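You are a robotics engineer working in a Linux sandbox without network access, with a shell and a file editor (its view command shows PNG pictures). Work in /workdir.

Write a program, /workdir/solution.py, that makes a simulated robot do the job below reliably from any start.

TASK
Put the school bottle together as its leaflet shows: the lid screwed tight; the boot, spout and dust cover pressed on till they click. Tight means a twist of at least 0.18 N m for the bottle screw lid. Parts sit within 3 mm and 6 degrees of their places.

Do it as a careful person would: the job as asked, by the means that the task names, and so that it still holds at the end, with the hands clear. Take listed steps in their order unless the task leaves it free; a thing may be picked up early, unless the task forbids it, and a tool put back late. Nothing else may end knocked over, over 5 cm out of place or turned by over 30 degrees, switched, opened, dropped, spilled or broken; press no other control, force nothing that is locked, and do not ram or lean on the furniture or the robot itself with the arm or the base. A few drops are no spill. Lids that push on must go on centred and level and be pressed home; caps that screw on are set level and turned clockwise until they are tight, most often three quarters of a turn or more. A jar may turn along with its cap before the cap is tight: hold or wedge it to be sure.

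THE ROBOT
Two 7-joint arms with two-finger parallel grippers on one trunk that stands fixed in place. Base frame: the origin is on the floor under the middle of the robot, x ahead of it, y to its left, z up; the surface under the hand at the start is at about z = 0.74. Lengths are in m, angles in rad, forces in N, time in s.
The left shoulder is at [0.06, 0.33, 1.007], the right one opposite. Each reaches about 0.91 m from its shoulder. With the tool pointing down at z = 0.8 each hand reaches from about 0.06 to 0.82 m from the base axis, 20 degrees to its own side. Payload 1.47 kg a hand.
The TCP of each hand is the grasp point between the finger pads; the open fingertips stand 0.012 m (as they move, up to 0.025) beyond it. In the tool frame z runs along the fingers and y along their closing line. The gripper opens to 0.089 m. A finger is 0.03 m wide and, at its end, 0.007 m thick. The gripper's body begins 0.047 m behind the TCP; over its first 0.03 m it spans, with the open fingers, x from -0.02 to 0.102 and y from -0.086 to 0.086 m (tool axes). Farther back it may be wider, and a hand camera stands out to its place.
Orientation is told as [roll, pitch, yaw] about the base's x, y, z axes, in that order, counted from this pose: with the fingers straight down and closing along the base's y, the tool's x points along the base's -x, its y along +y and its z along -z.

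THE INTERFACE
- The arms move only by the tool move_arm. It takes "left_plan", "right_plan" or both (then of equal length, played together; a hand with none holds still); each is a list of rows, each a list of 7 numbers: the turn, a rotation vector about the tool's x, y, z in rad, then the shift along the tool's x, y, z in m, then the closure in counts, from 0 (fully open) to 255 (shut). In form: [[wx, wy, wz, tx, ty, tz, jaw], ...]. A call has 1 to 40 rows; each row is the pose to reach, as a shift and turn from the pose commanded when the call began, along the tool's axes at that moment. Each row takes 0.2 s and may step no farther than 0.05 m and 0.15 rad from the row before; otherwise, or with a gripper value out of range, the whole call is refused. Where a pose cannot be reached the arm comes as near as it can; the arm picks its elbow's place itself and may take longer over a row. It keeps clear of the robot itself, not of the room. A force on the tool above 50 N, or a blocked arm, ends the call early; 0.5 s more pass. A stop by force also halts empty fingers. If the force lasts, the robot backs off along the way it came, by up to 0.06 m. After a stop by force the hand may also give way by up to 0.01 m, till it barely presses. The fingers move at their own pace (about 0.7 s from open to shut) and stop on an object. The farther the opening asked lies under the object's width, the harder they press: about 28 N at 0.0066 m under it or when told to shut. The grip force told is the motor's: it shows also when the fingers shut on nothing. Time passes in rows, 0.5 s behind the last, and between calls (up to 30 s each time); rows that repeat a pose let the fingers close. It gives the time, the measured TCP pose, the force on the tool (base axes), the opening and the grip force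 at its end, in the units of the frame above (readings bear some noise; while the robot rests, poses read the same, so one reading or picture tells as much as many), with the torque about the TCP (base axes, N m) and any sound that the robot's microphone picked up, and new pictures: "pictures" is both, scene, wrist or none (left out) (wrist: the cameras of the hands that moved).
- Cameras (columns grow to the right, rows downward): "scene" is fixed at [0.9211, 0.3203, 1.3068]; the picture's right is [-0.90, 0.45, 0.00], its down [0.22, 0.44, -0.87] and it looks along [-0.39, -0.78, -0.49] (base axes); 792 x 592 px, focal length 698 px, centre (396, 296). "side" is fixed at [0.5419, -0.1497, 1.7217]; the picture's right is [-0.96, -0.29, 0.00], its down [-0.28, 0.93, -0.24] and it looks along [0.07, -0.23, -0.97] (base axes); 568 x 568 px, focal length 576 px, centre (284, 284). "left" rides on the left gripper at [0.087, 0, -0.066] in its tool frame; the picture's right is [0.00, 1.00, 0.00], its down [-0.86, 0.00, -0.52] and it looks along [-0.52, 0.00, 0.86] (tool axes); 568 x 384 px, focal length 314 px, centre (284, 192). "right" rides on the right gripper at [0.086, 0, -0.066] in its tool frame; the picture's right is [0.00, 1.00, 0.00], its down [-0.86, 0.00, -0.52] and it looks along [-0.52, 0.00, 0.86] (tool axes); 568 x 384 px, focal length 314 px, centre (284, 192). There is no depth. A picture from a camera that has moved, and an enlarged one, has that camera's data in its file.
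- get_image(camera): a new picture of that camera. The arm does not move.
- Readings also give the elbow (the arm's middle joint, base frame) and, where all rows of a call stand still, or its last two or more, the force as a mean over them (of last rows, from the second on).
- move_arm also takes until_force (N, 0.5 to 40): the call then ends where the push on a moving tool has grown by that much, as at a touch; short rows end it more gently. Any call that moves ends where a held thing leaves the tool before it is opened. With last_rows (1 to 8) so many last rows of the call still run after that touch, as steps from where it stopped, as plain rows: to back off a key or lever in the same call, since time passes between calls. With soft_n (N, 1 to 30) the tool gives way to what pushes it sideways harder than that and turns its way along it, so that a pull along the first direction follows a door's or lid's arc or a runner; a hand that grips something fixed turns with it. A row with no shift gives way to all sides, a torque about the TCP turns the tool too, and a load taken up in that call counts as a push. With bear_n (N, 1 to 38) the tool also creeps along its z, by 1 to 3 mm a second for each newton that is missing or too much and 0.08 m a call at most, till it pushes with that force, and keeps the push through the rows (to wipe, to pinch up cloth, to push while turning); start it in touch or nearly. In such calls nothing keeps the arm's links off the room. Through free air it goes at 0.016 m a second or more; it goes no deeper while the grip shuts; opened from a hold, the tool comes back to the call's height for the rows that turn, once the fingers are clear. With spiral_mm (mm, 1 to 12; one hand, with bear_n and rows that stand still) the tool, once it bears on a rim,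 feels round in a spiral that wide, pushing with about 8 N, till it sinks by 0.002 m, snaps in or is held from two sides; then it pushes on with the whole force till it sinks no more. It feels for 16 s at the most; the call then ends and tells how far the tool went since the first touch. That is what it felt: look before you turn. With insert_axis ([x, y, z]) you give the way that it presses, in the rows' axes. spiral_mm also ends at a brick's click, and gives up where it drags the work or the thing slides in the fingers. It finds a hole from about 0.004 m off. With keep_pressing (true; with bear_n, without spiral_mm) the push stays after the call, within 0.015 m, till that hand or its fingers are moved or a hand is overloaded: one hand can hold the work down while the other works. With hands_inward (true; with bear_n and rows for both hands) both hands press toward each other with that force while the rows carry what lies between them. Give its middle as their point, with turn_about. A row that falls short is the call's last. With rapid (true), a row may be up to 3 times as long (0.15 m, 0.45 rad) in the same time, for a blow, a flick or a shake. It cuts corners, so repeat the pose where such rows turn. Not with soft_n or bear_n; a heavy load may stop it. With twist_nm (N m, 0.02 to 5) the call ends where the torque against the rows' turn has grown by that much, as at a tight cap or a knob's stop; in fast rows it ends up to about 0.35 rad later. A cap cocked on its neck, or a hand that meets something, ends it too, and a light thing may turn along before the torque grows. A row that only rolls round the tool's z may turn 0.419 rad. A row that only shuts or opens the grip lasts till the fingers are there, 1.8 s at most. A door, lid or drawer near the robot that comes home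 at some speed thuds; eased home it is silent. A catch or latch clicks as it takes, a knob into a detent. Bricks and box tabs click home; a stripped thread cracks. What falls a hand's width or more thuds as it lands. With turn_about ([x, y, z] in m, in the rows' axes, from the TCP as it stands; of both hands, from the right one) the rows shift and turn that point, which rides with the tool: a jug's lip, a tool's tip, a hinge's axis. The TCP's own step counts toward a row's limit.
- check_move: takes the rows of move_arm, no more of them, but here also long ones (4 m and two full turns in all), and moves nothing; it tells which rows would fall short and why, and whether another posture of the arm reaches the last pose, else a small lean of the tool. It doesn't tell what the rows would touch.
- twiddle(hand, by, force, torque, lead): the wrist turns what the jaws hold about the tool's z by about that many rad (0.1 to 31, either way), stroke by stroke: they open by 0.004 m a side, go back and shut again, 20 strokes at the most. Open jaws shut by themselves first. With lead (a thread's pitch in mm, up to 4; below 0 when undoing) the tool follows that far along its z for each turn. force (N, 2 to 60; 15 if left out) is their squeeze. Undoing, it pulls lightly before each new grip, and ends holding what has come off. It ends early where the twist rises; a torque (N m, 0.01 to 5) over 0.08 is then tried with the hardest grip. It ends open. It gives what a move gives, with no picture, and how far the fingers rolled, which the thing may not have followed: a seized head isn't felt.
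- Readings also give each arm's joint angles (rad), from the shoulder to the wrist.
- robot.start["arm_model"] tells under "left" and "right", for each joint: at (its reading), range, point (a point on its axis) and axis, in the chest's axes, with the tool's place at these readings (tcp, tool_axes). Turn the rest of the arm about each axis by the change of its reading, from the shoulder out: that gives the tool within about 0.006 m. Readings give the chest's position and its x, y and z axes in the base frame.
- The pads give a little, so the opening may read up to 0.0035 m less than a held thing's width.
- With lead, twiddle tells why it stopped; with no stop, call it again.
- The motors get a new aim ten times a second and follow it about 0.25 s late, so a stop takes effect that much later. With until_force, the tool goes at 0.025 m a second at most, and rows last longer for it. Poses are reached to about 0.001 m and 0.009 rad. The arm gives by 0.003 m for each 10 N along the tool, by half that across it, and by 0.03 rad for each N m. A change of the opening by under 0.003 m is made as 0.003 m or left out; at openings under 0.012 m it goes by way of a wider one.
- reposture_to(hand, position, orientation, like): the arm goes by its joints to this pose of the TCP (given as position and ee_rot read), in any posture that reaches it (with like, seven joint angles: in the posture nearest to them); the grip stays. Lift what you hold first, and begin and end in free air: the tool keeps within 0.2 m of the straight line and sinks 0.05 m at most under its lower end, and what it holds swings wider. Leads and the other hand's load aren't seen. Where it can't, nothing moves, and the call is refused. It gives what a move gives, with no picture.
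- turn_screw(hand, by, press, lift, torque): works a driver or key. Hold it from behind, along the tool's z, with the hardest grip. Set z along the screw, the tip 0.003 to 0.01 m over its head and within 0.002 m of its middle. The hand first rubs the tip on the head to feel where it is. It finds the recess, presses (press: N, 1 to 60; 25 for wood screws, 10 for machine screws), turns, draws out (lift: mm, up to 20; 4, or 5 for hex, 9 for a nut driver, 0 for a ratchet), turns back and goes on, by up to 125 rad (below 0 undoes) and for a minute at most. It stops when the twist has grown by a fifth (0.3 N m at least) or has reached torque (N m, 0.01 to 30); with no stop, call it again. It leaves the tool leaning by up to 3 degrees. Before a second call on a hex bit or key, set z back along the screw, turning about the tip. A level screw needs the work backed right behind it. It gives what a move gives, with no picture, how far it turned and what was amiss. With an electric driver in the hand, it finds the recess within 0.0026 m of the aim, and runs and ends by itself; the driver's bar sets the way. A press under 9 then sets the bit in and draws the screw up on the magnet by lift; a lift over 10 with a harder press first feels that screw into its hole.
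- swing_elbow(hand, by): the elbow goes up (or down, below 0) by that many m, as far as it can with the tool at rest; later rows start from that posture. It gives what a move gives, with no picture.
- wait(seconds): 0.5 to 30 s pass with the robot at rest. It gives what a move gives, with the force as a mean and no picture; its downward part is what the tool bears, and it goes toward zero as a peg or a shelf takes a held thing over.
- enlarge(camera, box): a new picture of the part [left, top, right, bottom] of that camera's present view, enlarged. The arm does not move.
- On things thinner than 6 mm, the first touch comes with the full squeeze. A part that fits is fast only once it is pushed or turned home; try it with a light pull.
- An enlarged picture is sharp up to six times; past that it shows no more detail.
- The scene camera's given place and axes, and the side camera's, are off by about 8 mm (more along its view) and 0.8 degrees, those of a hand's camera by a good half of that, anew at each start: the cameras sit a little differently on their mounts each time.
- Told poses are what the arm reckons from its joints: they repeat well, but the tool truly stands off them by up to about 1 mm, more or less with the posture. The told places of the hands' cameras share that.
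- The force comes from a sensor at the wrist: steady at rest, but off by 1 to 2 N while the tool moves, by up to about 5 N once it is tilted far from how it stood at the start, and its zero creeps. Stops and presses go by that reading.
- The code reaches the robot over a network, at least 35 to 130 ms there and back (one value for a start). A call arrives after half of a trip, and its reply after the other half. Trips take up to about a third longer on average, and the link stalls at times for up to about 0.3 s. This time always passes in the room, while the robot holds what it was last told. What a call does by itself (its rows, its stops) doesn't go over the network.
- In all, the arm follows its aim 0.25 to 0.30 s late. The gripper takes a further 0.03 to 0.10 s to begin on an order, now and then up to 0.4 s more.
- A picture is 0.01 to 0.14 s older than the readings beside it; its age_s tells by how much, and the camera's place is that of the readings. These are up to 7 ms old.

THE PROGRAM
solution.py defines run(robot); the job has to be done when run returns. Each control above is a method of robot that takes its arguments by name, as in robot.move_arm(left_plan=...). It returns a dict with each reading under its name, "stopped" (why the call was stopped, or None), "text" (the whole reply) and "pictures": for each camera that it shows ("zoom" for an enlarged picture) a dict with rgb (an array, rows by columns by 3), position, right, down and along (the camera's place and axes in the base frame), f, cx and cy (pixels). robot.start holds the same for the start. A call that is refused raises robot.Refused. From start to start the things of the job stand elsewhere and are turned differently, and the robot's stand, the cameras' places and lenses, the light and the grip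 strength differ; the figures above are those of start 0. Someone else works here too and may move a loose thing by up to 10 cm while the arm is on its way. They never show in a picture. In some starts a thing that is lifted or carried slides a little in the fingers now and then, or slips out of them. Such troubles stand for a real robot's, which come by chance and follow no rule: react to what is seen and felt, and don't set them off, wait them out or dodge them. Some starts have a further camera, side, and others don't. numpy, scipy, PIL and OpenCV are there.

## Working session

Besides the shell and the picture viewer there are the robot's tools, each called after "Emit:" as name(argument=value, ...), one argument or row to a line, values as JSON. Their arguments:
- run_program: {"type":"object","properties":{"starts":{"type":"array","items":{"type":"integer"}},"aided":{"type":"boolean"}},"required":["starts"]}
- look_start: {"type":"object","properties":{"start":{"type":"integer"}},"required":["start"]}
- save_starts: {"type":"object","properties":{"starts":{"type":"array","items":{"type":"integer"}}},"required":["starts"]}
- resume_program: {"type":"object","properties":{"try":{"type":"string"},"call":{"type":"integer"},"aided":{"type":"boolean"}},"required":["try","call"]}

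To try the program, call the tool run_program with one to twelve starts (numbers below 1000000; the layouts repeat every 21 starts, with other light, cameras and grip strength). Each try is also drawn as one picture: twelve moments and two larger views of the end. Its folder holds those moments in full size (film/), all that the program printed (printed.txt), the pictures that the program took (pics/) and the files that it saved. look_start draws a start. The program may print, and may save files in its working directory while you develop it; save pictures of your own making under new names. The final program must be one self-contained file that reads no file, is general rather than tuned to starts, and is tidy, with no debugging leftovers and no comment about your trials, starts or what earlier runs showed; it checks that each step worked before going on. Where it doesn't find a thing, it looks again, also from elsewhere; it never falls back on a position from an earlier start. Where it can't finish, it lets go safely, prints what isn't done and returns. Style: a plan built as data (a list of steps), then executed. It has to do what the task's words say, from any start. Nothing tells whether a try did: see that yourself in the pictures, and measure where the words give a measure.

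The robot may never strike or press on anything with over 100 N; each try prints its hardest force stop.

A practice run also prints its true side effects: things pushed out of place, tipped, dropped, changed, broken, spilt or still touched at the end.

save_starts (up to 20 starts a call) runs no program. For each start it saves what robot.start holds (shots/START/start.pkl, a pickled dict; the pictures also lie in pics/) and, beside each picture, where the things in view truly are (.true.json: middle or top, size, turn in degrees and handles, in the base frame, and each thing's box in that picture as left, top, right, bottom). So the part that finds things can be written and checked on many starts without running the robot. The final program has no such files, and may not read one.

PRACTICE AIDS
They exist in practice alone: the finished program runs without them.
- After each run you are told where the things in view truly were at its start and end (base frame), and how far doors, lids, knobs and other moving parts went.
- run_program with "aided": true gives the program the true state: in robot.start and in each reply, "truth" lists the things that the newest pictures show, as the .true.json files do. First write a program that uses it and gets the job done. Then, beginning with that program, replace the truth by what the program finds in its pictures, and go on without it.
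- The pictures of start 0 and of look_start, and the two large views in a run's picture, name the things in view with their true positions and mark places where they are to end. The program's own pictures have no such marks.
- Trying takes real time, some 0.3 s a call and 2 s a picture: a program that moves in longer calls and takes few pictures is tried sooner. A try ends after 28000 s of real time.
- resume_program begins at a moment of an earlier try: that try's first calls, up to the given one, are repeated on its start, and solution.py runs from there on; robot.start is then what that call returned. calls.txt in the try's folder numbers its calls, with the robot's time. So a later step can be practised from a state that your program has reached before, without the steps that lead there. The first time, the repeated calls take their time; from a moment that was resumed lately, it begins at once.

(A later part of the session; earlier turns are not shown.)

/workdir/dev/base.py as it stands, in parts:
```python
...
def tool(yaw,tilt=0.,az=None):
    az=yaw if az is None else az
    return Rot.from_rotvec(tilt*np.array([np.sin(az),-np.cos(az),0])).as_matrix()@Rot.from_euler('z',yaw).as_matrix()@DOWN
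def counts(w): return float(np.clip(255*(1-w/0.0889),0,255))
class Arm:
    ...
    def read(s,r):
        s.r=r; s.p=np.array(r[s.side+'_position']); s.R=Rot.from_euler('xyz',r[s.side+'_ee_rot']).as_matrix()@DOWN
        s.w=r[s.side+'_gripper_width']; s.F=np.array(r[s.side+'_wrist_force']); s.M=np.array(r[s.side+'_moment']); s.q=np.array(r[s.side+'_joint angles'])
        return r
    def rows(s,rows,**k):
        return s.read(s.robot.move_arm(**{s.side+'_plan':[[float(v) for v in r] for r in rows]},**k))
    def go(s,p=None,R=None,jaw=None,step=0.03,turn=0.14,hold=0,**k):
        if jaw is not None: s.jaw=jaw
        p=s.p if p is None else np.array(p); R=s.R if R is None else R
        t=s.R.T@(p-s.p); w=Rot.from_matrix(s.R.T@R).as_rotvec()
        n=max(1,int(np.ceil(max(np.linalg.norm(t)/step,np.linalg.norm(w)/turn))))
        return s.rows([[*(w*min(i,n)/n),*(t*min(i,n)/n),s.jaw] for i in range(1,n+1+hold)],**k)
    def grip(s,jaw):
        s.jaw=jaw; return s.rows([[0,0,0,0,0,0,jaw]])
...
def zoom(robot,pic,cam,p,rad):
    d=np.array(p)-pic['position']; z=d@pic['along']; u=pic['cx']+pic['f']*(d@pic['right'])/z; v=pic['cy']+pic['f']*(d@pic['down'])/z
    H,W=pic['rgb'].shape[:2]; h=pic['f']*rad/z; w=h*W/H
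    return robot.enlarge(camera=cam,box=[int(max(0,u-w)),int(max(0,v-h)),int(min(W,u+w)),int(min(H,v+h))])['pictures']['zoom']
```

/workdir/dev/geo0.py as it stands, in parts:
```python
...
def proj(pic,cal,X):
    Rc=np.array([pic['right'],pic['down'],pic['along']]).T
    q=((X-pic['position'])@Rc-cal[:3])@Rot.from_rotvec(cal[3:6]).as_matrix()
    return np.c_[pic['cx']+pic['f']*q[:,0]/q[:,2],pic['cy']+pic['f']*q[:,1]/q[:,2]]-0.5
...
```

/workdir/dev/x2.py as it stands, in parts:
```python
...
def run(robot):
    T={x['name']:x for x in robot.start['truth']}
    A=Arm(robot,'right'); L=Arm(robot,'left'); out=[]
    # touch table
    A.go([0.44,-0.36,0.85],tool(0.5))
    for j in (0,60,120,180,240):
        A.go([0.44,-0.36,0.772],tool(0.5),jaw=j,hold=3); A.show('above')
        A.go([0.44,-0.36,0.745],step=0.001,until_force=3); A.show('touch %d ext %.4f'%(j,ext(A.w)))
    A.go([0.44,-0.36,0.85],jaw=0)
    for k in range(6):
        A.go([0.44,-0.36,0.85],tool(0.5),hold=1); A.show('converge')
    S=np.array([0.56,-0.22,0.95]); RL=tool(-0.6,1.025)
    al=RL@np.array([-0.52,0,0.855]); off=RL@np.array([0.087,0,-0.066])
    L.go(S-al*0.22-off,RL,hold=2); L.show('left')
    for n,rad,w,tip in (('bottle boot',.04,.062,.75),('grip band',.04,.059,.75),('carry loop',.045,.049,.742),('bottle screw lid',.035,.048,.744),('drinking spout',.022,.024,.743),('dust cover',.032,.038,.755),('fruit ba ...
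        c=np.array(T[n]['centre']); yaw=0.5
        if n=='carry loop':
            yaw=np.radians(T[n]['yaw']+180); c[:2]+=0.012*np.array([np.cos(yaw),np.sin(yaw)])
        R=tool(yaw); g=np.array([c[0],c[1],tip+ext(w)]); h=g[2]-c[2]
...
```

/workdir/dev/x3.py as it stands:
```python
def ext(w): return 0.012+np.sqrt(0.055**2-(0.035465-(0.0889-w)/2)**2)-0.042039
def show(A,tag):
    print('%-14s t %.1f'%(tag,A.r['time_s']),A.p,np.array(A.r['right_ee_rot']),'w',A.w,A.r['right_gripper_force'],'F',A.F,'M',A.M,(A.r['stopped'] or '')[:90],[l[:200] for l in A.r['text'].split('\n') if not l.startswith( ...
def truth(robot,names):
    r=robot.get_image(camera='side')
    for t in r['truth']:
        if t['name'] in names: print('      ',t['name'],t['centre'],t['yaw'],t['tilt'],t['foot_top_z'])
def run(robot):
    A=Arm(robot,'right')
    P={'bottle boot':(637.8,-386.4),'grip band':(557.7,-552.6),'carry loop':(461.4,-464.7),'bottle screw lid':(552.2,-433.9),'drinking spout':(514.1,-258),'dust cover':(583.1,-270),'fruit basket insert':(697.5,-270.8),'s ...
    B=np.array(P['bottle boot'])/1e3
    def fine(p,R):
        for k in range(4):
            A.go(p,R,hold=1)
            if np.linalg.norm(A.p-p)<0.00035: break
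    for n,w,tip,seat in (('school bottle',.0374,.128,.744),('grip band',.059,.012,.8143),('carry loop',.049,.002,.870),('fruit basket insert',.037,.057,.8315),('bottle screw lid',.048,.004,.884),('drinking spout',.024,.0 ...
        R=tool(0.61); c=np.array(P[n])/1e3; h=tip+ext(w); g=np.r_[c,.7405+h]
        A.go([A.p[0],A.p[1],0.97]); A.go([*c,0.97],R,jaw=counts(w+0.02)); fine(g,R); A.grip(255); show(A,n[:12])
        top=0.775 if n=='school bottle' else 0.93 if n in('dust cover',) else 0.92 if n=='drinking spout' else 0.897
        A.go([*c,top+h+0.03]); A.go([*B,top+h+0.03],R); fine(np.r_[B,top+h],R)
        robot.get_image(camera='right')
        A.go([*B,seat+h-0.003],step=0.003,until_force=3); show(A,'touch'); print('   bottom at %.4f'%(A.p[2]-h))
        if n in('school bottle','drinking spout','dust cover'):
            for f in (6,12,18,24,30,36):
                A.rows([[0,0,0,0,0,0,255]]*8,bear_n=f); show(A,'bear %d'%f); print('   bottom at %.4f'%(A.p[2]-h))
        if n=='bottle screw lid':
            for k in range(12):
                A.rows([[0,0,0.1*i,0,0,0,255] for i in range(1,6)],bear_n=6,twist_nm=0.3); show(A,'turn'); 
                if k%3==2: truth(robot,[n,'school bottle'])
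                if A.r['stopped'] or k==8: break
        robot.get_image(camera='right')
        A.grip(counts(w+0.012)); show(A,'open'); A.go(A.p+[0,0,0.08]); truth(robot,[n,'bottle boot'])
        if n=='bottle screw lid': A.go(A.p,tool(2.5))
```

View /workdir/runs/007_start4/film.png

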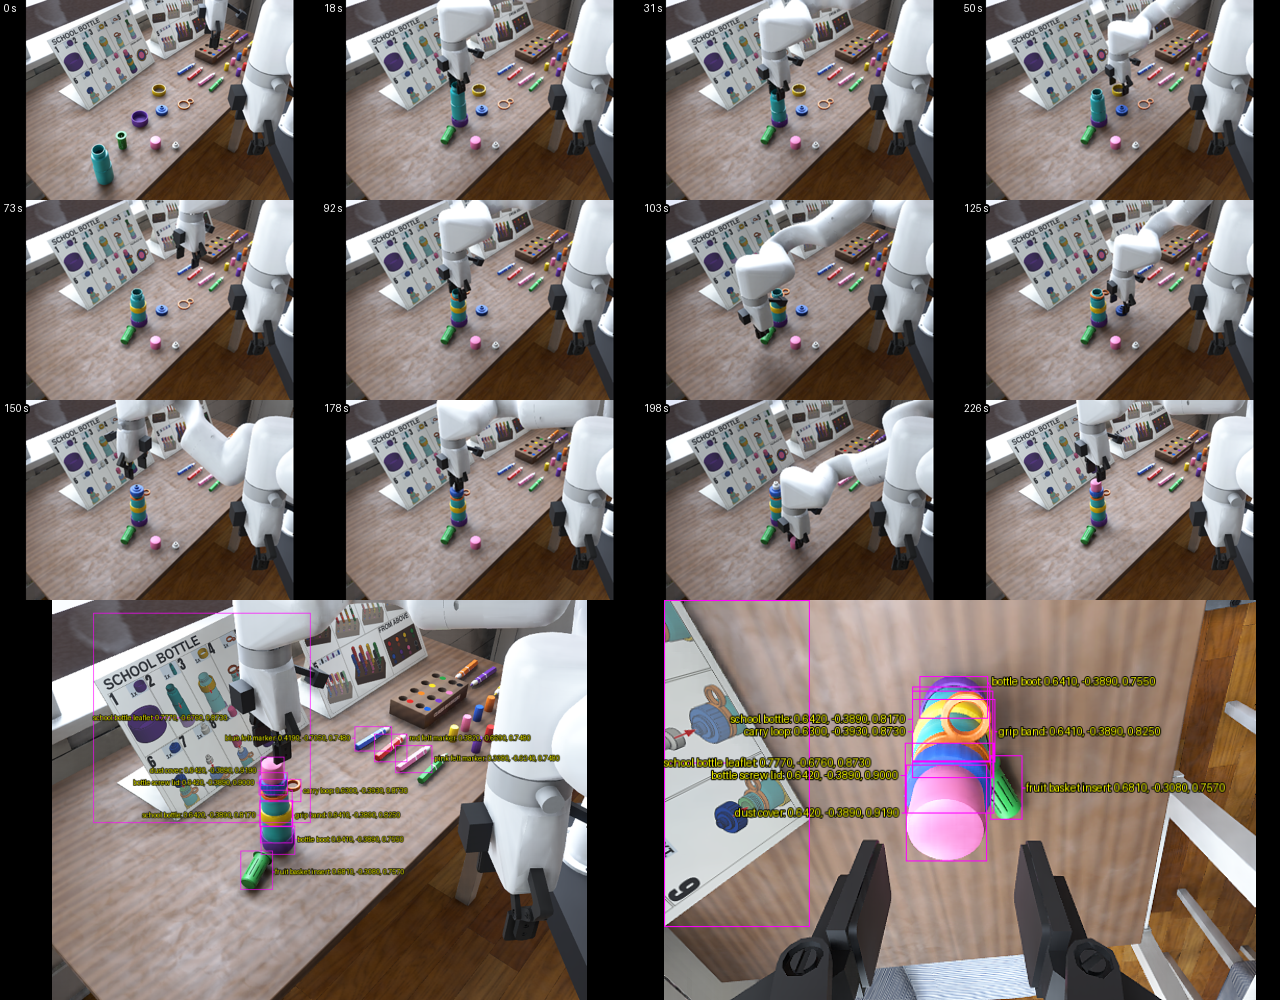

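```bash
cd /workdir; python3 - <<'E'
s=open('dev/x3.py').read()
a=s.index("    for n,w,tip,seat in")
s=s[:a]+'''    L=Arm(robot,'left'); L.go([0.35,0.25,1.08],tool(0.5))
    for n,w,tip,seat in (('school bottle',.0374,.128,.744),('grip band',.059,.012,.8143),('carry loop',.049,.002,.870),('fruit basket insert',.037,.057,.8315),('bottle screw lid',.048,.004,.884)):
        R=tool(0.61); c=np.array(P[n])/1e3; h=tip+ext(w); g=np.r_[c,.7405+h]
        A.go([A.p[0],A.p[1],0.97]); A.go([*c,0.97],R,jaw=counts(w+0.02)); fine(g,R); A.grip(255); show(A,n[:12])
        top=0.775 if n=='school bottle' else 0.93 if n in('dust cover',) else 0.92 if n=='drinking spout' else 0.897
        A.go([*c,max(top,0.8)+h+0.03]); A.go([*B,max(top,0.8)+h+0.03],R)
        if n=='bottle screw lid': A.go(A.p,tool(3.)); R=tool(5.5); A.go(A.p,R)
        fine(np.r_[B,top+h],R)
        A.go([*B,seat+h-0.003],step=0.003,until_force=3); show(A,'touch'); print('   bottom at %.4f'%(A.p[2]-h))
        if n in('school bottle','drinking spout','dust cover'):
            for f in (10,16,22,28,34):
                d=A.R.T@np.r_[B-A.p[:2],0]
                A.rows([[0,0,0,d[0],d[1],0,255]]*8,bear_n=f); show(A,'bear %d'%f); print('   bottom at %.4f'%(A.p[2]-h))
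                if 'snap' in A.r['text']: break
        if n=='bottle screw lid':
            truth(robot,[n,'school bottle'])
            for k in range(10):
                A.rows([[0,0,0.1*i,0,0,0,255] for i in range(1,6)],bear_n=10,twist_nm=0.3); show(A,'turn'); 
                truth(robot,[n,'school bottle'])
                if A.r['stopped']: break
        A.grip(counts(w+0.012)); show(A,'open'); A.go(A.p+[0,0,0.08]); truth(robot,[n,'bottle boot'])
        B=np.array([t['centre'][:2] for t in robot.get_image(camera='side')['truth'] if t['name']=='bottle boot'][0])
'''
open('dev/x4.py','w').write(s)
E
cat dev/base.py dev/x4.py > solution.py; cat > dev/p.sh <<'E'
#!/bin/bash
d=$(ls -d runs/* | tail -1); sed -e "s/stopped in row/row/; s/(right hand): //; s/the force on the tool changed by.* the  /UF /; s/'stops so far[^']*'//; s/  */ /g" $d/printed.txt | cut -c1-${1:-300}
E
chmod +x dev/p.sh
```

```text
(no output)
```

Emit:
run_program(
  starts=[4],
  aided=true,
)

```text
start 4: the program ran to its end; ended at 160 s after 117 calls; force stops 4, the hardest at 62 N; side effects: none; picture: runs/008_start4/film.png
truly, at the start (base frame, m): bottle boot middle [0.638, -0.386, 0.755], turned -122.0 degrees; grip band middle [0.558, -0.552, 0.751], turned -66.0 degrees; carry loop middle [0.452, -0.471, 0.744], turned -145.0 degrees; fruit basket insert middle [0.698, -0.271, 0.771], turned -61.0 degrees; school bottle middle [0.747, -0.152, 0.813], turned -116.0 degrees; bottle screw lid middle [0.552, -0.434, 0.755], turned -120.0 degrees; drinking spout middle [0.514, -0.258, 0.752], turned -111.0 degrees; dust cover middle [0.583, -0.27, 0.757], turned -129.0 degrees; green felt marker middle [0.302, -0.588, 0.748], turned -41.0 degrees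; pink felt marker middle [0.338, -0.624, 0.748], turned -48.0 degrees; red felt marker middle [0.382, -0.669, 0.748], turned -43.0 degrees; blue felt marker middle [0.419, -0.705, 0.748], turned -49.0 degrees; yellow marker cap middle [0.238, -0.692, 0.759], turned -45.0 degrees; purple marker cap middle [0.194, -0.648, 0.759], turned -45.0 degrees; pink marker cap middle [0.198, -0.731, 0.759], turned -45.0 degrees; red marker cap middle [0.154, -0.687, 0.759], turned -45.0 degrees
truly, at the end (base frame, m): bottle boot middle [0.657, -0.391, 0.755], turned -172.0 degrees; grip band middle [0.657, -0.391, 0.825], turned -115.0 degrees; carry loop middle [0.645, -0.387, 0.873], turned 162.0 degrees; fruit basket insert middle [0.682, -0.309, 0.757], turned -25.0 degrees; school bottle middle [0.657, -0.391, 0.818], turned -163.0 degrees; bottle screw lid middle [0.657, -0.391, 0.899], turned -126.0 degrees; drinking spout middle [0.514, -0.258, 0.752], turned -111.0 degrees; dust cover middle [0.583, -0.27, 0.757], turned -129.0 degrees; school bottle leaflet middle [0.777, -0.676, 0.873], turned -131.0 degrees; packed supply bin middle [0.673, 0.43, 0.906], turned -51.0 degrees; backpack middle [0.632, 0.379, 0.796], turned 135.0 degrees
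       bottle screw lid [0.648, -0.384, 0.901] 75.0 2 [0.885, 0.917]
turn           t 145.9 [ 0.6433 -0.3878  0.9339] [ 0.012  0.014 -2.783] w 0.0157 28.0 F [-3.2  0.2  9.9] M [0.11 0.18 0.03]  ['stops so far: 4, the hardest at 62 N']
       school bottle [0.646, -0.386, 0.819] -124.0 3 [0.744, 0.894]
       bottle screw lid [0.65, -0.386, 0.901] 47.0 3 [0.885, 0.917]
turn           t 147.7 [ 0.6438 -0.3874  0.9339] [-0.004  0.023  2.998] w 0.0157 28.1 F [-2.5  0.9  9.1] M [0.2  0.03 0.01]  ['stops so far: 4, the hardest at 62 N']
       school bottle [0.647, -0.386, 0.819] -128.0 3 [0.744, 0.894]
       bottle screw lid [0.651, -0.388, 0.901] 18.0 3 [0.884, 0.917]
turn           t 149.5 [ 0.6441 -0.3867  0.9337] [-0.018  0.026  2.501] w 0.0157 28.0 F [-1.2  1.8 10.2] M [ 0.17 -0.03  0.01]  ['stops so far: 4, the hardest at 62 N']
       school bottle [0.649, -0.386, 0.819] -135.0 3 [0.744, 0.895]
       bottle screw lid [0.651, -0.391, 0.901] -11.0 3 [0.884, 0.918]
turn           t 151.4 [ 0.6448 -0.3864  0.9337] [-0.026  0.019  1.997] w 0.0157 28.2 F [-0.2  1.6  9.1] M [ 0.08 -0.11  0.01]  ['stops so far: 4, the hardest at 62 N']
       school bottle [0.649, -0.387, 0.82] -141.0 4 [0.744, 0.896]
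       bottle screw lid [0.649, -0.393, 0.901] -39.0 4 [0.884, 0.918]
turn           t 153.2 [ 0.6454 -0.387   0.934 ] [-0.033  0.007  1.499] w 0.0157 28.1 F [ 0.6  0.8 10.2] M [-0.08 -0.15  0.02]  ['stops so far: 4, the hardest at 62 N']
       school bottle [0.65, -0.389, 0.82] -149.0 4 [0.744, 0.896]
       bottle screw lid [0.646, -0.394, 0.901] -68.0 4 [0.884, 0.918]
turn           t 155.0 [ 0.6459 -0.3871  0.9341] [-0.035 -0.007  0.997] w 0.0157 27.8 F [1.  0.5 9.8] M [-0.03 -0.13  0.01]  ['stops so far: 4, the hardest at 62 N']
       school bottle [0.65, -0.39, 0.82] -156.0 5 [0.744, 0.896]
       bottle screw lid [0.644, -0.393, 0.901] -97.0 5 [0.883, 0.918]
turn           t 156.8 [ 0.6458 -0.3881  0.9341] [-0.026 -0.023  0.497] w 0.0157 28.0 F [1.  0.2 9.8] M [-0.04 -0.11  0.01]  ['stops so far: 4, the hardest at 62 N']
       school bottle [0.649, -0.391, 0.82] -162.0 6 [0.744, 0.897]
       bottle screw lid [0.641, -0.392, 0.901] -125.0 6 [0.883, 0.919]
open           t 158.6 [ 0.6455 -0.3879  0.9336] [-0.028 -0.021  0.497] w 0.0597 0.0 F [-0.2 -0.1  0.2] M [ 0.02 -0.04  0.  ]  ['stops so far: 4, the hardest at 62 N']
       bottle boot [0.657, -0.391, 0.755] -172.0 0 [0.74, 0.77]
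       bottle screw lid [0.657, -0.391, 0.899] -126.0 0 [0.884, 0.913]
```

```bash
cd /workdir; dev/p.sh | head -56
```

```text
school bottl t 14.8 [ 0.747 -0.1513 0.8928] [0.003 0.002 0.609] w 0.0375 27.4 F [-0.1 -0.1 0.1] M [ 0. -0.02 0. ] []
touch t 26.1 [ 0.6385 -0.3864 0.8981] [0.004 0. 0.618] w 0.0375 27.9 F [-0.3 0.1 0.4] M [ 0.02 -0.09 0. ] row 12 the force on the tool changed by as much as was asked; the []
 bottom at 0.7460
bear 10 t 28.4 [ 0.639 -0.3862 0.898 ] [ 0.002 -0.002 0.618] w 0.0375 28.1 F [-1.7 0. 8.9] M [0.07 0.1 0. ] []
 bottom at 0.7459
bear 16 t 30.6 [ 0.639 -0.3864 0.8978] [-0.002 -0.009 0.618] w 0.0375 28.0 F [-1.7 0.8 14.6] M [0.12 0.07 0. ] []
 bottom at 0.7457
bear 22 t 32.9 [ 0.6394 -0.3864 0.8974] [-0.009 -0.016 0.618] w 0.0375 28.6 F [-1.5 0.7 20.7] M [0.12 0. 0. ] []
 bottom at 0.7453
bear 28 t 35.1 [ 0.6384 -0.3864 0.8943] [-0.009 -0.016 0.62 ] w 0.0375 27.5 F [-4.3 1.1 28. ] M [0.15 0.19 0.01] ['heard: snap']
 bottom at 0.7422
open t 37.0 [ 0.6386 -0.3868 0.8944] [-0.007 -0.014 0.62 ] w 0.0497 0.0 F [-0.3 0.2 0.2] M [-0.02 -0.05 0. ] []
 bottle boot [0.639, -0.387, 0.755] -123.0 0 [0.74, 0.77]
 school bottle [0.639, -0.387, 0.818] -116.0 0 [0.744, 0.891]
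grip band t 48.9 [ 0.5576 -0.5526 0.7731] [0. 0.002 0.609] w 0.0581 28.2 F [-0.2 0. 0.1] M [ 0. -0.04 0. ] []
touch t 60.9 [ 0.639 -0.387 0.8955] [-0.004 -0.002 0.607] w 0.0581 27.6 F [-0.5 0. 0.1] M [ 0.01 -0.06 0. ] row 14 the force on the tool changed by as much as was asked; the []
 bottom at 0.8625
open t 62.0 [ 0.639 -0.3869 0.8957] [-0.004 -0.002 0.607] w 0.0713 0.0 F [-0.3 0.1 0.2] M [ 0. -0.06 0. ] []
 bottle boot [0.639, -0.387, 0.755] -123.0 0 [0.74, 0.77]
 grip band [0.639, -0.386, 0.825] -71.0 0 [0.814, 0.836]
carry loop t 72.6 [ 0.4617 -0.4646 0.7654] [0.003 0.005 0.616] w 0.0489 27.9 F [-0.4 0.1 0.2] M [-0.01 -0.07 0. ] []
touch t 83.8 [ 0.6388 -0.387 0.8948] [0.002 0.004 0.608] w 0.0489 27.6 F [-0.2 0.1 0.6] M [ 0. -0.05 0. ] row 10 the force on the tool changed by as much as was asked; the []
 bottom at 0.8701
open t 84.8 [ 0.6387 -0.387 0.8947] [0.002 0.004 0.608] w 0.0608 0.1 F [-0.2 0.1 0.3] M [ 0. -0.04 0. ] []
 bottle boot [0.639, -0.387, 0.755] -123.0 0 [0.74, 0.77]
 carry loop [0.629, -0.394, 0.873] -146.0 0 [0.869, 0.877]
fruit basket t 95.1 [ 0.6973 -0.2711 0.822 ] [ 0. -0.004 0.607] w 0.0 21.8 F [-0.5 -0.2 0.1] M [ 0.03 -0.07 0. ] []
touch t 108.7 [ 0.6393 -0.3872 0.9151] [0.002 0.003 0.616] w 0.0 21.9 F [-0.4 0.1 0.9] M [ 0.05 -0.04 0. ] row 23 the force on the tool changed by as much as was asked; the []
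 bottom at 0.8340
open t 110.0 [ 0.6391 -0.3873 0.9149] [0.002 0.002 0.616] w 0.0483 0.2 F [-0.1 -0.1 0.3] M [ 0.02 -0.02 0. ] []
 bottle boot [0.639, -0.388, 0.755] -126.0 0 [0.74, 0.77]
 fruit basket insert [0.682, -0.309, 0.757] -25.0 86 [0.728, 0.785]
bottle screw t 120.9 [ 0.5628 -0.4371 0.7884] [-0.039 -0.061 0.611] w 0.0159 28.2 F [-3.1 -0.5 7.4] M [ 0.21 -0.56 0.06] []
touch t 138.5 [ 0.6431 -0.3886 0.9363] [ 0.007 -0.021 -0.785] w 0.0157 27.7 F [-0.4 -0.6 0.7] M [ 0. -0.05 0. ] row 3 UF []
 bottom at 0.9094
 school bottle [0.643, -0.388, 0.818] -120.0 0 [0.744, 0.891]
 bottle screw lid [0.639, -0.385, 0.903] 160.0 8 [0.884, 0.922]
turn t 140.4 [ 0.6439 -0.3886 0.9345] [ 0.016 -0.018 -1.285] w 0.0157 27.4 F [-1.1 -2. 8.6] M [-0.02 0.13 0.03] []
 school bottle [0.642, -0.385, 0.819] -121.0 2 [0.744, 0.893]
 bottle screw lid [0.642, -0.382, 0.901] 133.0 2 [0.885, 0.917]
turn t 142.3 [ 0.6432 -0.3886 0.9341] [ 0.019 -0.007 -1.78 ] w 0.0157 28.1 F [-2.3 -1.2 9.1] M [0.05 0.07 0.02] []
 school bottle [0.644, -0.385, 0.819] -123.0 2 [0.744, 0.893]
 bottle screw lid [0.645, -0.382, 0.901] 104.0 2 [0.885, 0.917]
turn t 144.1 [ 0.6428 -0.3883 0.934 ] [ 0.019 0.003 -2.283] w 0.0157 27.8 F [-3.7 -0.4 9.1] M [0.12 0.3 0.04] []
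 school bottle [0.645, -0.385, 0.819] -123.0 2 [0.744, 0.894]
 bottle screw lid [0.648, -0.384, 0.901] 75.0 2 [0.885, 0.917]
turn t 145.9 [ 0.6433 -0.3878 0.9339] [ 0.012 0.014 -2.783] w 0.0157 28.0 F [-3.2 0.2 9.9] M [0.11 0.18 0.03] []
 school bottle [0.646, -0.386, 0.819] -124.0 3 [0.744, 0.894]
 bottle screw lid [0.65, -0.386, 0.901] 47.0 3 [0.885, 0.917]
turn t 147.7 [ 0.6438 -0.3874 0.9339] [-0.004 0.023 2.998] w 0.0157 28.1 F [-2.5 0.9 9.1] M [0.2 0.03 0.01] []
 school bottle [0.647, -0.386, 0.819] -128.0 3 [0.744, 0.894]
 bottle screw lid [0.651, -0.388, 0.901] 18.0 3 [0.884, 0.917]
turn t 149.5 [ 0.6441 -0.3867 0.9337] [-0.018 0.026 2.501] w 0.0157 28.0 F [-1.2 1.8 10.2] M [ 0.17 -0.03 0.01] []
 school bottle [0.649, -0.386, 0.819] -135.0 3 [0.744, 0.895]
 bottle screw lid [0.651, -0.391, 0.901] -11.0 3 [0.884, 0.918]
turn t 151.4 [ 0.6448 -0.3864 0.9337] [-0.026 0.019 1.997] w 0.0157 28.2 F [-0.2 1.6 9.1] M [ 0.08 -0.11 0.01] []
```

```bash
cd /workdir; ls runs/008_start4/film; head -14 runs/008_start4/calls.txt; python3 - <<'E'
from PIL import Image
import glob
fs=sorted(glob.glob('runs/008_start4/film/*'))
print(Image.open(fs[0]).size)
W=Image.new('RGB',(500*3,480*2))
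for i,k in enumerate([0,1,2,6,7,8]):
    W.paste(Image.open(fs[k]).crop((130,100,630,580)),(500*(i%3),480*(i//3)))
W.save('dev/m0.png')
E
```

```text
00_0s.png
01_15s.png
02_33s.png
03_44s.png
04_56s.png
05_69s.png
06_86s.png
07_97s.png
08_110s.png
09_123s.png
10_150s.png
11_160s.png
1 2.8 s move_arm
2 3.8 s move_arm
3 8.3 s move_arm
4 9.9 s move_arm
5 11.0 s move_arm
6 12.0 s move_arm
7 13.1 s move_arm
8 14.8 s move_arm
9 15.8 s move_arm
10 18.6 s move_arm
11 19.8 s move_arm
12 20.9 s move_arm
13 21.9 s move_arm
14 23.0 s move_arm
(640, 400)
```

View /workdir/dev/m0.png

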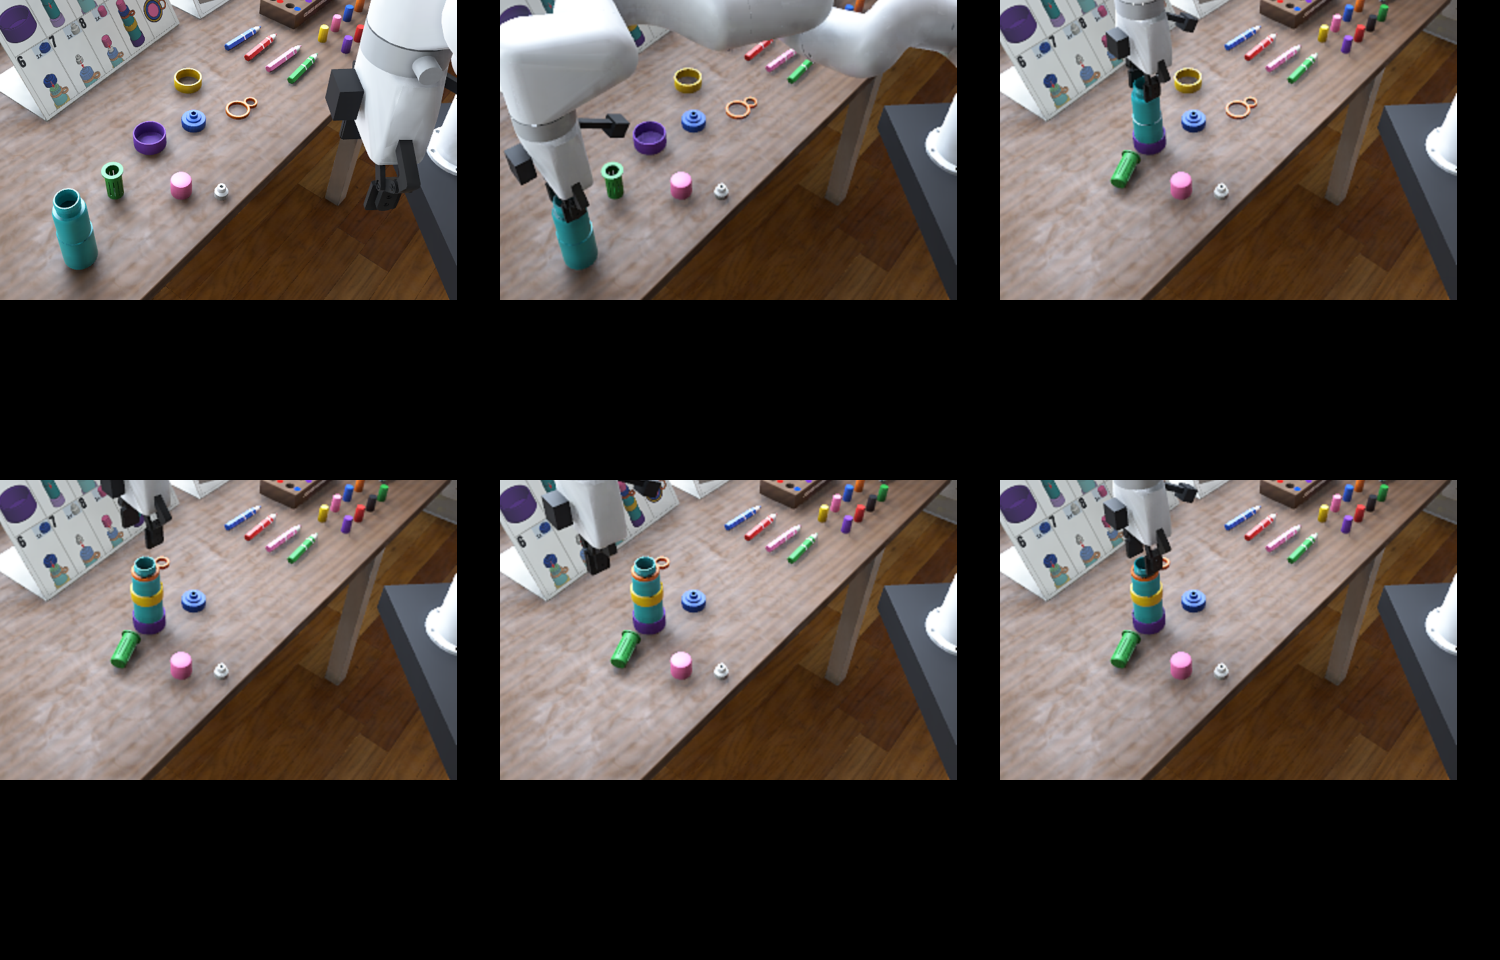

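```bash
cd /workdir; python3 - <<'E'
s=open('dev/x4.py').read()
s=s.replace("L=Arm(robot,'left'); L.go([0.35,0.25,1.08],tool(0.5))","""L=Arm(robot,'left'); out=[]
    S=np.array([0.5,-0.33,1.0]); RL=tool(-0.6,1.025)
    al=RL@np.array([-0.52,0,0.855]); off=RL@np.array([0.087,0,-0.066])
    L.go(S-al*0.42-off,RL,hold=2)
    for yaw,j in ((0.97,0),(2.54,0),(2.54,130)):
        A.go(S-[0,0,0.1],tool(yaw),jaw=j,hold=3); pic=robot.get_image(camera='left')['pictures']['left']
        out.append(dict(p=A.p,R=A.R,pic=pic,zoom=zoom(robot,pic,'left',S,.17)))
    pickle.dump(out,open('hand.pkl','wb'))
    L.go([0.35,0.25,1.08],tool(0.5))""")
s=s.replace("R=tool(0.61); c=","R=tool(1.5 if n=='bottle screw lid' else 0.61); c=")
s=s.replace("A.go([*c,max(top,0.8)+h+0.03]);","A.go([*(c-[.03,0]),max(top,0.8)+h+0.03]); show(A,'lift');")
open('dev/x4.py','w').write(s)
E
cat dev/base.py dev/x4.py > solution.py
```

```text
(no output)
```

Emit:
run_program(
  starts=[4],
  aided=true,
)

```text
start 4: the program ran to its end; ended at 174 s after 124 calls; force stops 0; side effects: none; picture: runs/009_start4/film.png
truly, at the start (base frame, m): bottle boot middle [0.638, -0.386, 0.755], turned -122.0 degrees; grip band middle [0.558, -0.552, 0.751], turned -66.0 degrees; carry loop middle [0.452, -0.471, 0.744], turned -145.0 degrees; fruit basket insert middle [0.698, -0.271, 0.771], turned -61.0 degrees; school bottle middle [0.747, -0.152, 0.813], turned -116.0 degrees; bottle screw lid middle [0.552, -0.434, 0.755], turned -120.0 degrees; drinking spout middle [0.514, -0.258, 0.752], turned -111.0 degrees; dust cover middle [0.583, -0.27, 0.757], turned -129.0 degrees; green felt marker middle [0.302, -0.588, 0.748], turned -41.0 degrees; pink felt marker middle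 [0.338, -0.624, 0.748], turned -48.0 degrees; red felt marker middle [0.382, -0.669, 0.748], turned -43.0 degrees; blue felt marker middle [0.419, -0.705, 0.748], turned -49.0 degrees; yellow marker cap middle [0.238, -0.692, 0.759], turned -45.0 degrees; purple marker cap middle [0.194, -0.648, 0.759], turned -45.0 degrees; pink marker cap middle [0.198, -0.731, 0.759], turned -45.0 degrees; red marker cap middle [0.154, -0.687, 0.759], turned -45.0 degrees
truly, at the end (base frame, m): bottle boot middle [0.639, -0.389, 0.755], turned -140.0 degrees; grip band middle [0.639, -0.389, 0.825], turned -84.0 degrees; carry loop middle [0.627, -0.393, 0.873], turned -164.0 degrees; fruit basket insert middle [0.64, -0.389, 0.862], turned -80.0 degrees; school bottle middle [0.639, -0.389, 0.818], turned -134.0 degrees; bottle screw lid middle [0.639, -0.389, 0.898], turned -178.0 degrees; drinking spout middle [0.514, -0.258, 0.752], turned -111.0 degrees; dust cover middle [0.583, -0.27, 0.757], turned -129.0 degrees; school bottle leaflet middle [0.777, -0.676, 0.873], turned -131.0 degrees; red felt marker middle [0.382, -0.669, 0.748], turned -43.0 degrees; pink felt marker middle [0.338, -0.624, 0.748], turned -48.0 degrees; blue felt marker middle [0.419, -0.705, 0.748], turned -49.0 degrees
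 bottle [0.64, -0.386, 0.818] -127.0 0 [0.744, 0.891]
       bottle screw lid [0.64, -0.387, 0.9] 51.0 0 [0.885, 0.915]
turn           t 157.3 [ 0.6403 -0.3867  0.9125] [ 0.009  0.003 -2.283] w 0.0473 28.2 F [ 0.9  0.2 10.1] M [0.   0.02 0.  ]  []
       school bottle [0.64, -0.388, 0.818] -130.0 0 [0.744, 0.892]
       bottle screw lid [0.64, -0.388, 0.9] 23.0 0 [0.885, 0.915]
turn           t 159.2 [ 0.6399 -0.3872  0.9124] [ 0.013  0.003 -2.782] w 0.0473 27.4 F [ 0.4 -1.2  8.7] M [0.04 0.04 0.02]  []
       school bottle [0.64, -0.389, 0.818] -133.0 0 [0.744, 0.892]
       bottle screw lid [0.639, -0.388, 0.9] -6.0 1 [0.885, 0.915]
turn           t 161.0 [ 0.6398 -0.3887  0.9117] [0.003 0.003 2.998] w 0.0473 28.0 F [ 0.8 -1.6  9.7] M [-0.14  0.02  0.03]  []
       school bottle [0.64, -0.389, 0.818] -134.0 0 [0.744, 0.891]
       bottle screw lid [0.639, -0.389, 0.9] -35.0 0 [0.885, 0.914]
turn           t 162.8 [ 0.6393 -0.3884  0.9116] [0.003 0.007 2.501] w 0.0473 27.6 F [-0.1 -1.9  9.5] M [-0.03  0.07  0.02]  []
       school bottle [0.639, -0.389, 0.818] -134.0 0 [0.744, 0.891]
       bottle screw lid [0.639, -0.389, 0.899] -63.0 0 [0.884, 0.914]
turn           t 164.7 [ 0.6389 -0.3887  0.9116] [-0.002  0.009  2.   ] w 0.0473 27.4 F [ 0.2 -1.4  8.9] M [0.   0.06 0.01]  []
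       school bottle [0.639, -0.389, 0.818] -134.0 0 [0.744, 0.892]
       bottle screw lid [0.639, -0.389, 0.899] -92.0 0 [0.884, 0.914]
turn           t 166.5 [ 0.6394 -0.3887  0.9113] [-0.002  0.005  1.497] w 0.0473 27.9 F [-0.3 -2.   9.8] M [0.04 0.12 0.03]  []
       school bottle [0.64, -0.389, 0.818] -134.0 0 [0.744, 0.891]
       bottle screw lid [0.639, -0.389, 0.899] -121.0 0 [0.884, 0.914]
turn           t 168.4 [ 0.6393 -0.3885  0.911 ] [-0.002  0.002  0.999] w 0.0473 27.6 F [-0.8 -1.8 10.8] M [0.04 0.34 0.03]  []
       school bottle [0.64, -0.389, 0.818] -134.0 0 [0.744, 0.891]
       bottle screw lid [0.64, -0.388, 0.899] -149.0 0 [0.884, 0.914]
turn           t 170.2 [ 0.6388 -0.3882  0.9108] [-0.003 -0.003  0.499] w 0.0473 27.9 F [-0.5 -1.1  8.8] M [0.1  0.18 0.02]  []
       school bottle [0.64, -0.389, 0.818] -134.0 0 [0.744, 0.891]
       bottle screw lid [0.639, -0.388, 0.899] -178.0 0 [0.884, 0.913]
open           t 171.9 [ 0.6389 -0.3886  0.9107] [-0.002 -0.002  0.501] w 0.0605 0.0 F [-0.4 -0.3  0.2] M [ 0.06 -0.06  0.  ]  []
       bottle boot [0.639, -0.389, 0.755] -140.0 0 [0.74, 0.77]
       bottle screw lid [0.639, -0.389, 0.898] -178.0 0 [0.884, 0.913]
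```

```bash
cd /workdir; dev/p.sh | head -48; d=$(ls -d runs/* | tail -1); python3 - $d <<'E'
import sys,pickle; sys.path.insert(0,'dev')
from geo0 import *
from PIL import Image
o=pickle.load(open(sys.argv[1]+'/hand.pkl','rb'))
ims=[]
for x,ax in zip(o,(0,1,1)):
    im=cv2.resize(x['zoom']['rgb'],None,fx=2.5,fy=2.5); im=np.clip(255*(im/255.)**.6,0,255).astype(np.uint8)
    for a in np.arange(-.12,.121,.02):
        for z in np.arange(-.26,.021,.02):
            v=np.array([0,0,z]); v[ax]=a
            u=(proj(x['zoom'],np.zeros(6),(x['p']+x['R']@v)[None])[0]+.5)*2.5
            cv2.circle(im,(int(u[0]),int(u[1])),3 if abs(a)<1e-6 or abs(round(z*100))%10==0 else 2,(255,0,0) if abs(a)<1e-6 or abs(round(z*100))%10==0 else (0,160,0),-1)
    ims.append(im[::-1,::-1][:,330:1090])
Image.fromarray(np.hstack(ims)).save('dev/m0.png')
E
```

```text
school bottl t 24.7 [ 0.7465 -0.1513 0.8913] [0.003 0.002 0.609] w 0.0375 27.7 F [-0.1 0. 0.1] M [ 0. -0.02 0. ] []
lift t 26.1 [ 0.7168 -0.1513 0.9827] [0. 0. 0.609] w 0.0375 27.1 F [-0.3 0. -0.8] M [ 0. -0.05 0. ] []
touch t 36.1 [ 0.6377 -0.3862 0.8967] [ 0. -0.002 0.609] w 0.0375 27.6 F [-0.4 0.2 0.6] M [ 0. -0.08 0. ] row 12 the force on the tool changed by as much as was asked; the []
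 bottom at 0.7446
bear 10 t 38.4 [ 0.6388 -0.3859 0.8966] [ 0. -0.003 0.61 ] w 0.0375 27.7 F [-2.7 0.5 9.9] M [0.07 0.14 0. ] []
 bottom at 0.7445
bear 16 t 40.6 [ 0.6389 -0.3863 0.8964] [-0.003 -0.011 0.609] w 0.0375 28.5 F [-2.4 0.9 16.1] M [0.15 0.13 0. ] []
 bottom at 0.7443
bear 22 t 42.9 [ 0.6401 -0.3866 0.8959] [-0.007 -0.014 0.611] w 0.0375 28.0 F [-2.2 0.9 21.9] M [0.14 0.11 0.01] []
 bottom at 0.7438
bear 28 t 45.1 [ 0.6382 -0.3864 0.8945] [-0.009 -0.018 0.611] w 0.0375 27.9 F [-5.1 0.2 27.8] M [0.19 0.13 0.03] ['heard: snap']
 bottom at 0.7424
open t 47.0 [ 0.6384 -0.3867 0.8946] [-0.007 -0.014 0.609] w 0.0497 0.0 F [-0.2 0. 0.3] M [-0.01 -0.03 0. ] []
 bottle boot [0.638, -0.387, 0.755] -123.0 0 [0.74, 0.77]
 school bottle [0.638, -0.387, 0.818] -116.0 0 [0.744, 0.891]
grip band t 58.8 [ 0.5573 -0.5519 0.7737] [0.002 0.004 0.613] w 0.0581 28.0 F [-0.5 0. 0.2] M [ 0.01 -0.08 0. ] []
lift t 60.8 [ 0.5275 -0.5526 0.9602] [0.002 0.004 0.613] w 0.0581 27.6 F [-0.3 0. -0.3] M [ 0.01 -0.04 -0.01] []
touch t 73.9 [ 0.6379 -0.3871 0.848 ] [ 0.002 -0.007 0.602] w 0.0581 27.8 F [-0.6 0.1 0.8] M [ 0. -0.07 -0.01] row 29 the force on the tool changed by as much as was asked; the []
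 bottom at 0.8150
open t 75.0 [ 0.6379 -0.3871 0.8479] [ 0.003 -0.007 0.602] w 0.0713 0.1 F [-0.4 0. 0.5] M [ 0. -0.07 0. ] []
 bottle boot [0.638, -0.387, 0.755] -123.0 0 [0.74, 0.77]
 grip band [0.638, -0.387, 0.825] -66.0 0 [0.814, 0.836]
carry loop t 86.9 [ 0.4613 -0.4653 0.7654] [-0.002 0. 0.61 ] w 0.0489 28.3 F [-0.7 0.1 2.7] M [-0.01 -0.1 0. ] []
lift t 89.0 [ 0.4317 -0.4643 0.9512] [0.002 0.004 0.611] w 0.0489 28.0 F [-0.2 -0.1 0. ] M [ 0.02 -0.03 0. ] []
touch t 96.3 [ 0.6389 -0.387 0.8948] [0. 0.002 0.611] w 0.0489 28.2 F [-0.4 0. 0.8] M [ 0.01 -0.05 0. ] row 10 the force on the tool changed by as much as was asked; the []
 bottom at 0.8701
open t 97.4 [ 0.6389 -0.3871 0.8947] [0. 0.002 0.611] w 0.0608 0.0 F [-0.3 0. 0.3] M [ 0.01 -0.04 0. ] []
 bottle boot [0.638, -0.387, 0.755] -123.0 0 [0.74, 0.77]
 carry loop [0.63, -0.394, 0.873] -146.0 0 [0.869, 0.877]
fruit basket t 108.2 [ 0.6982 -0.2711 0.8225] [-0.007 -0.002 0.611] w 0.0367 28.1 F [ 0.1 -0.1 2.4] M [ 0. -0.09 0. ] []
lift t 110.4 [ 0.6674 -0.2711 1.008 ] [-0.005 0. 0.611] w 0.0367 27.8 F [-0.4 -0.3 0.7] M [ 0.05 -0.06 0.01] []
touch t 121.6 [ 0.638 -0.3869 0.915 ] [ 0.003 -0.003 0.604] w 0.0367 27.9 F [ 0. -0.1 0.8] M [ 0.01 -0.05 0. ] row 23 the force on the tool changed by as much as was asked; the []
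 bottom at 0.8339
open t 122.7 [ 0.638 -0.3868 0.9149] [ 0.005 -0.003 0.604] w 0.0483 0.0 F [-0.2 0. 0.4] M [ 0.02 -0.03 0. ] []
 bottle boot [0.638, -0.387, 0.755] -123.0 0 [0.74, 0.77]
 fruit basket insert [0.638, -0.388, 0.862] -62.0 0 [0.831, 0.894]
bottle screw t 134.7 [ 0.5516 -0.4336 0.7669] [ 0.002 -0.002 1.501] w 0.0473 28.0 F [-0.2 0. 0.3] M [ 0.01 -0.04 -0.01] []
lift t 136.9 [ 0.5217 -0.4335 0.9546] [-0.002 0. 1.501] w 0.0473 28.3 F [-0.4 0. -0.1] M [ 0.01 -0.07 -0.01] []
touch t 151.9 [ 0.6375 -0.3875 0.9128] [-0.003 0. -0.787] w 0.0473 27.3 F [-0.4 -0.2 0.4] M [ 0.01 -0.03 0. ] row 6 UF []
 bottom at 0.8859
 school bottle [0.637, -0.388, 0.818] -116.0 0 [0.744, 0.892]
 bottle screw lid [0.638, -0.388, 0.901] 108.0 0 [0.886, 0.916]
turn t 153.7 [ 0.6386 -0.3854 0.9125] [ 0.003 0.002 -1.28 ] w 0.0473 27.8 F [-1.9 1.4 8.5] M [ 0.06 0.05 -0.02] []
 school bottle [0.638, -0.386, 0.818] -122.0 0 [0.744, 0.892]
 bottle screw lid [0.639, -0.386, 0.9] 80.0 0 [0.886, 0.915]
turn t 155.5 [ 0.6401 -0.3858 0.9124] [ 0.007 0.002 -1.781] w 0.0473 27.5 F [1.1 1.3 8.8] M [ 0.04 -0.08 0. ] []
 school bottle [0.64, -0.386, 0.818] -127.0 0 [0.744, 0.891]
 bottle screw lid [0.64, -0.387, 0.9] 51.0 0 [0.885, 0.915]
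```

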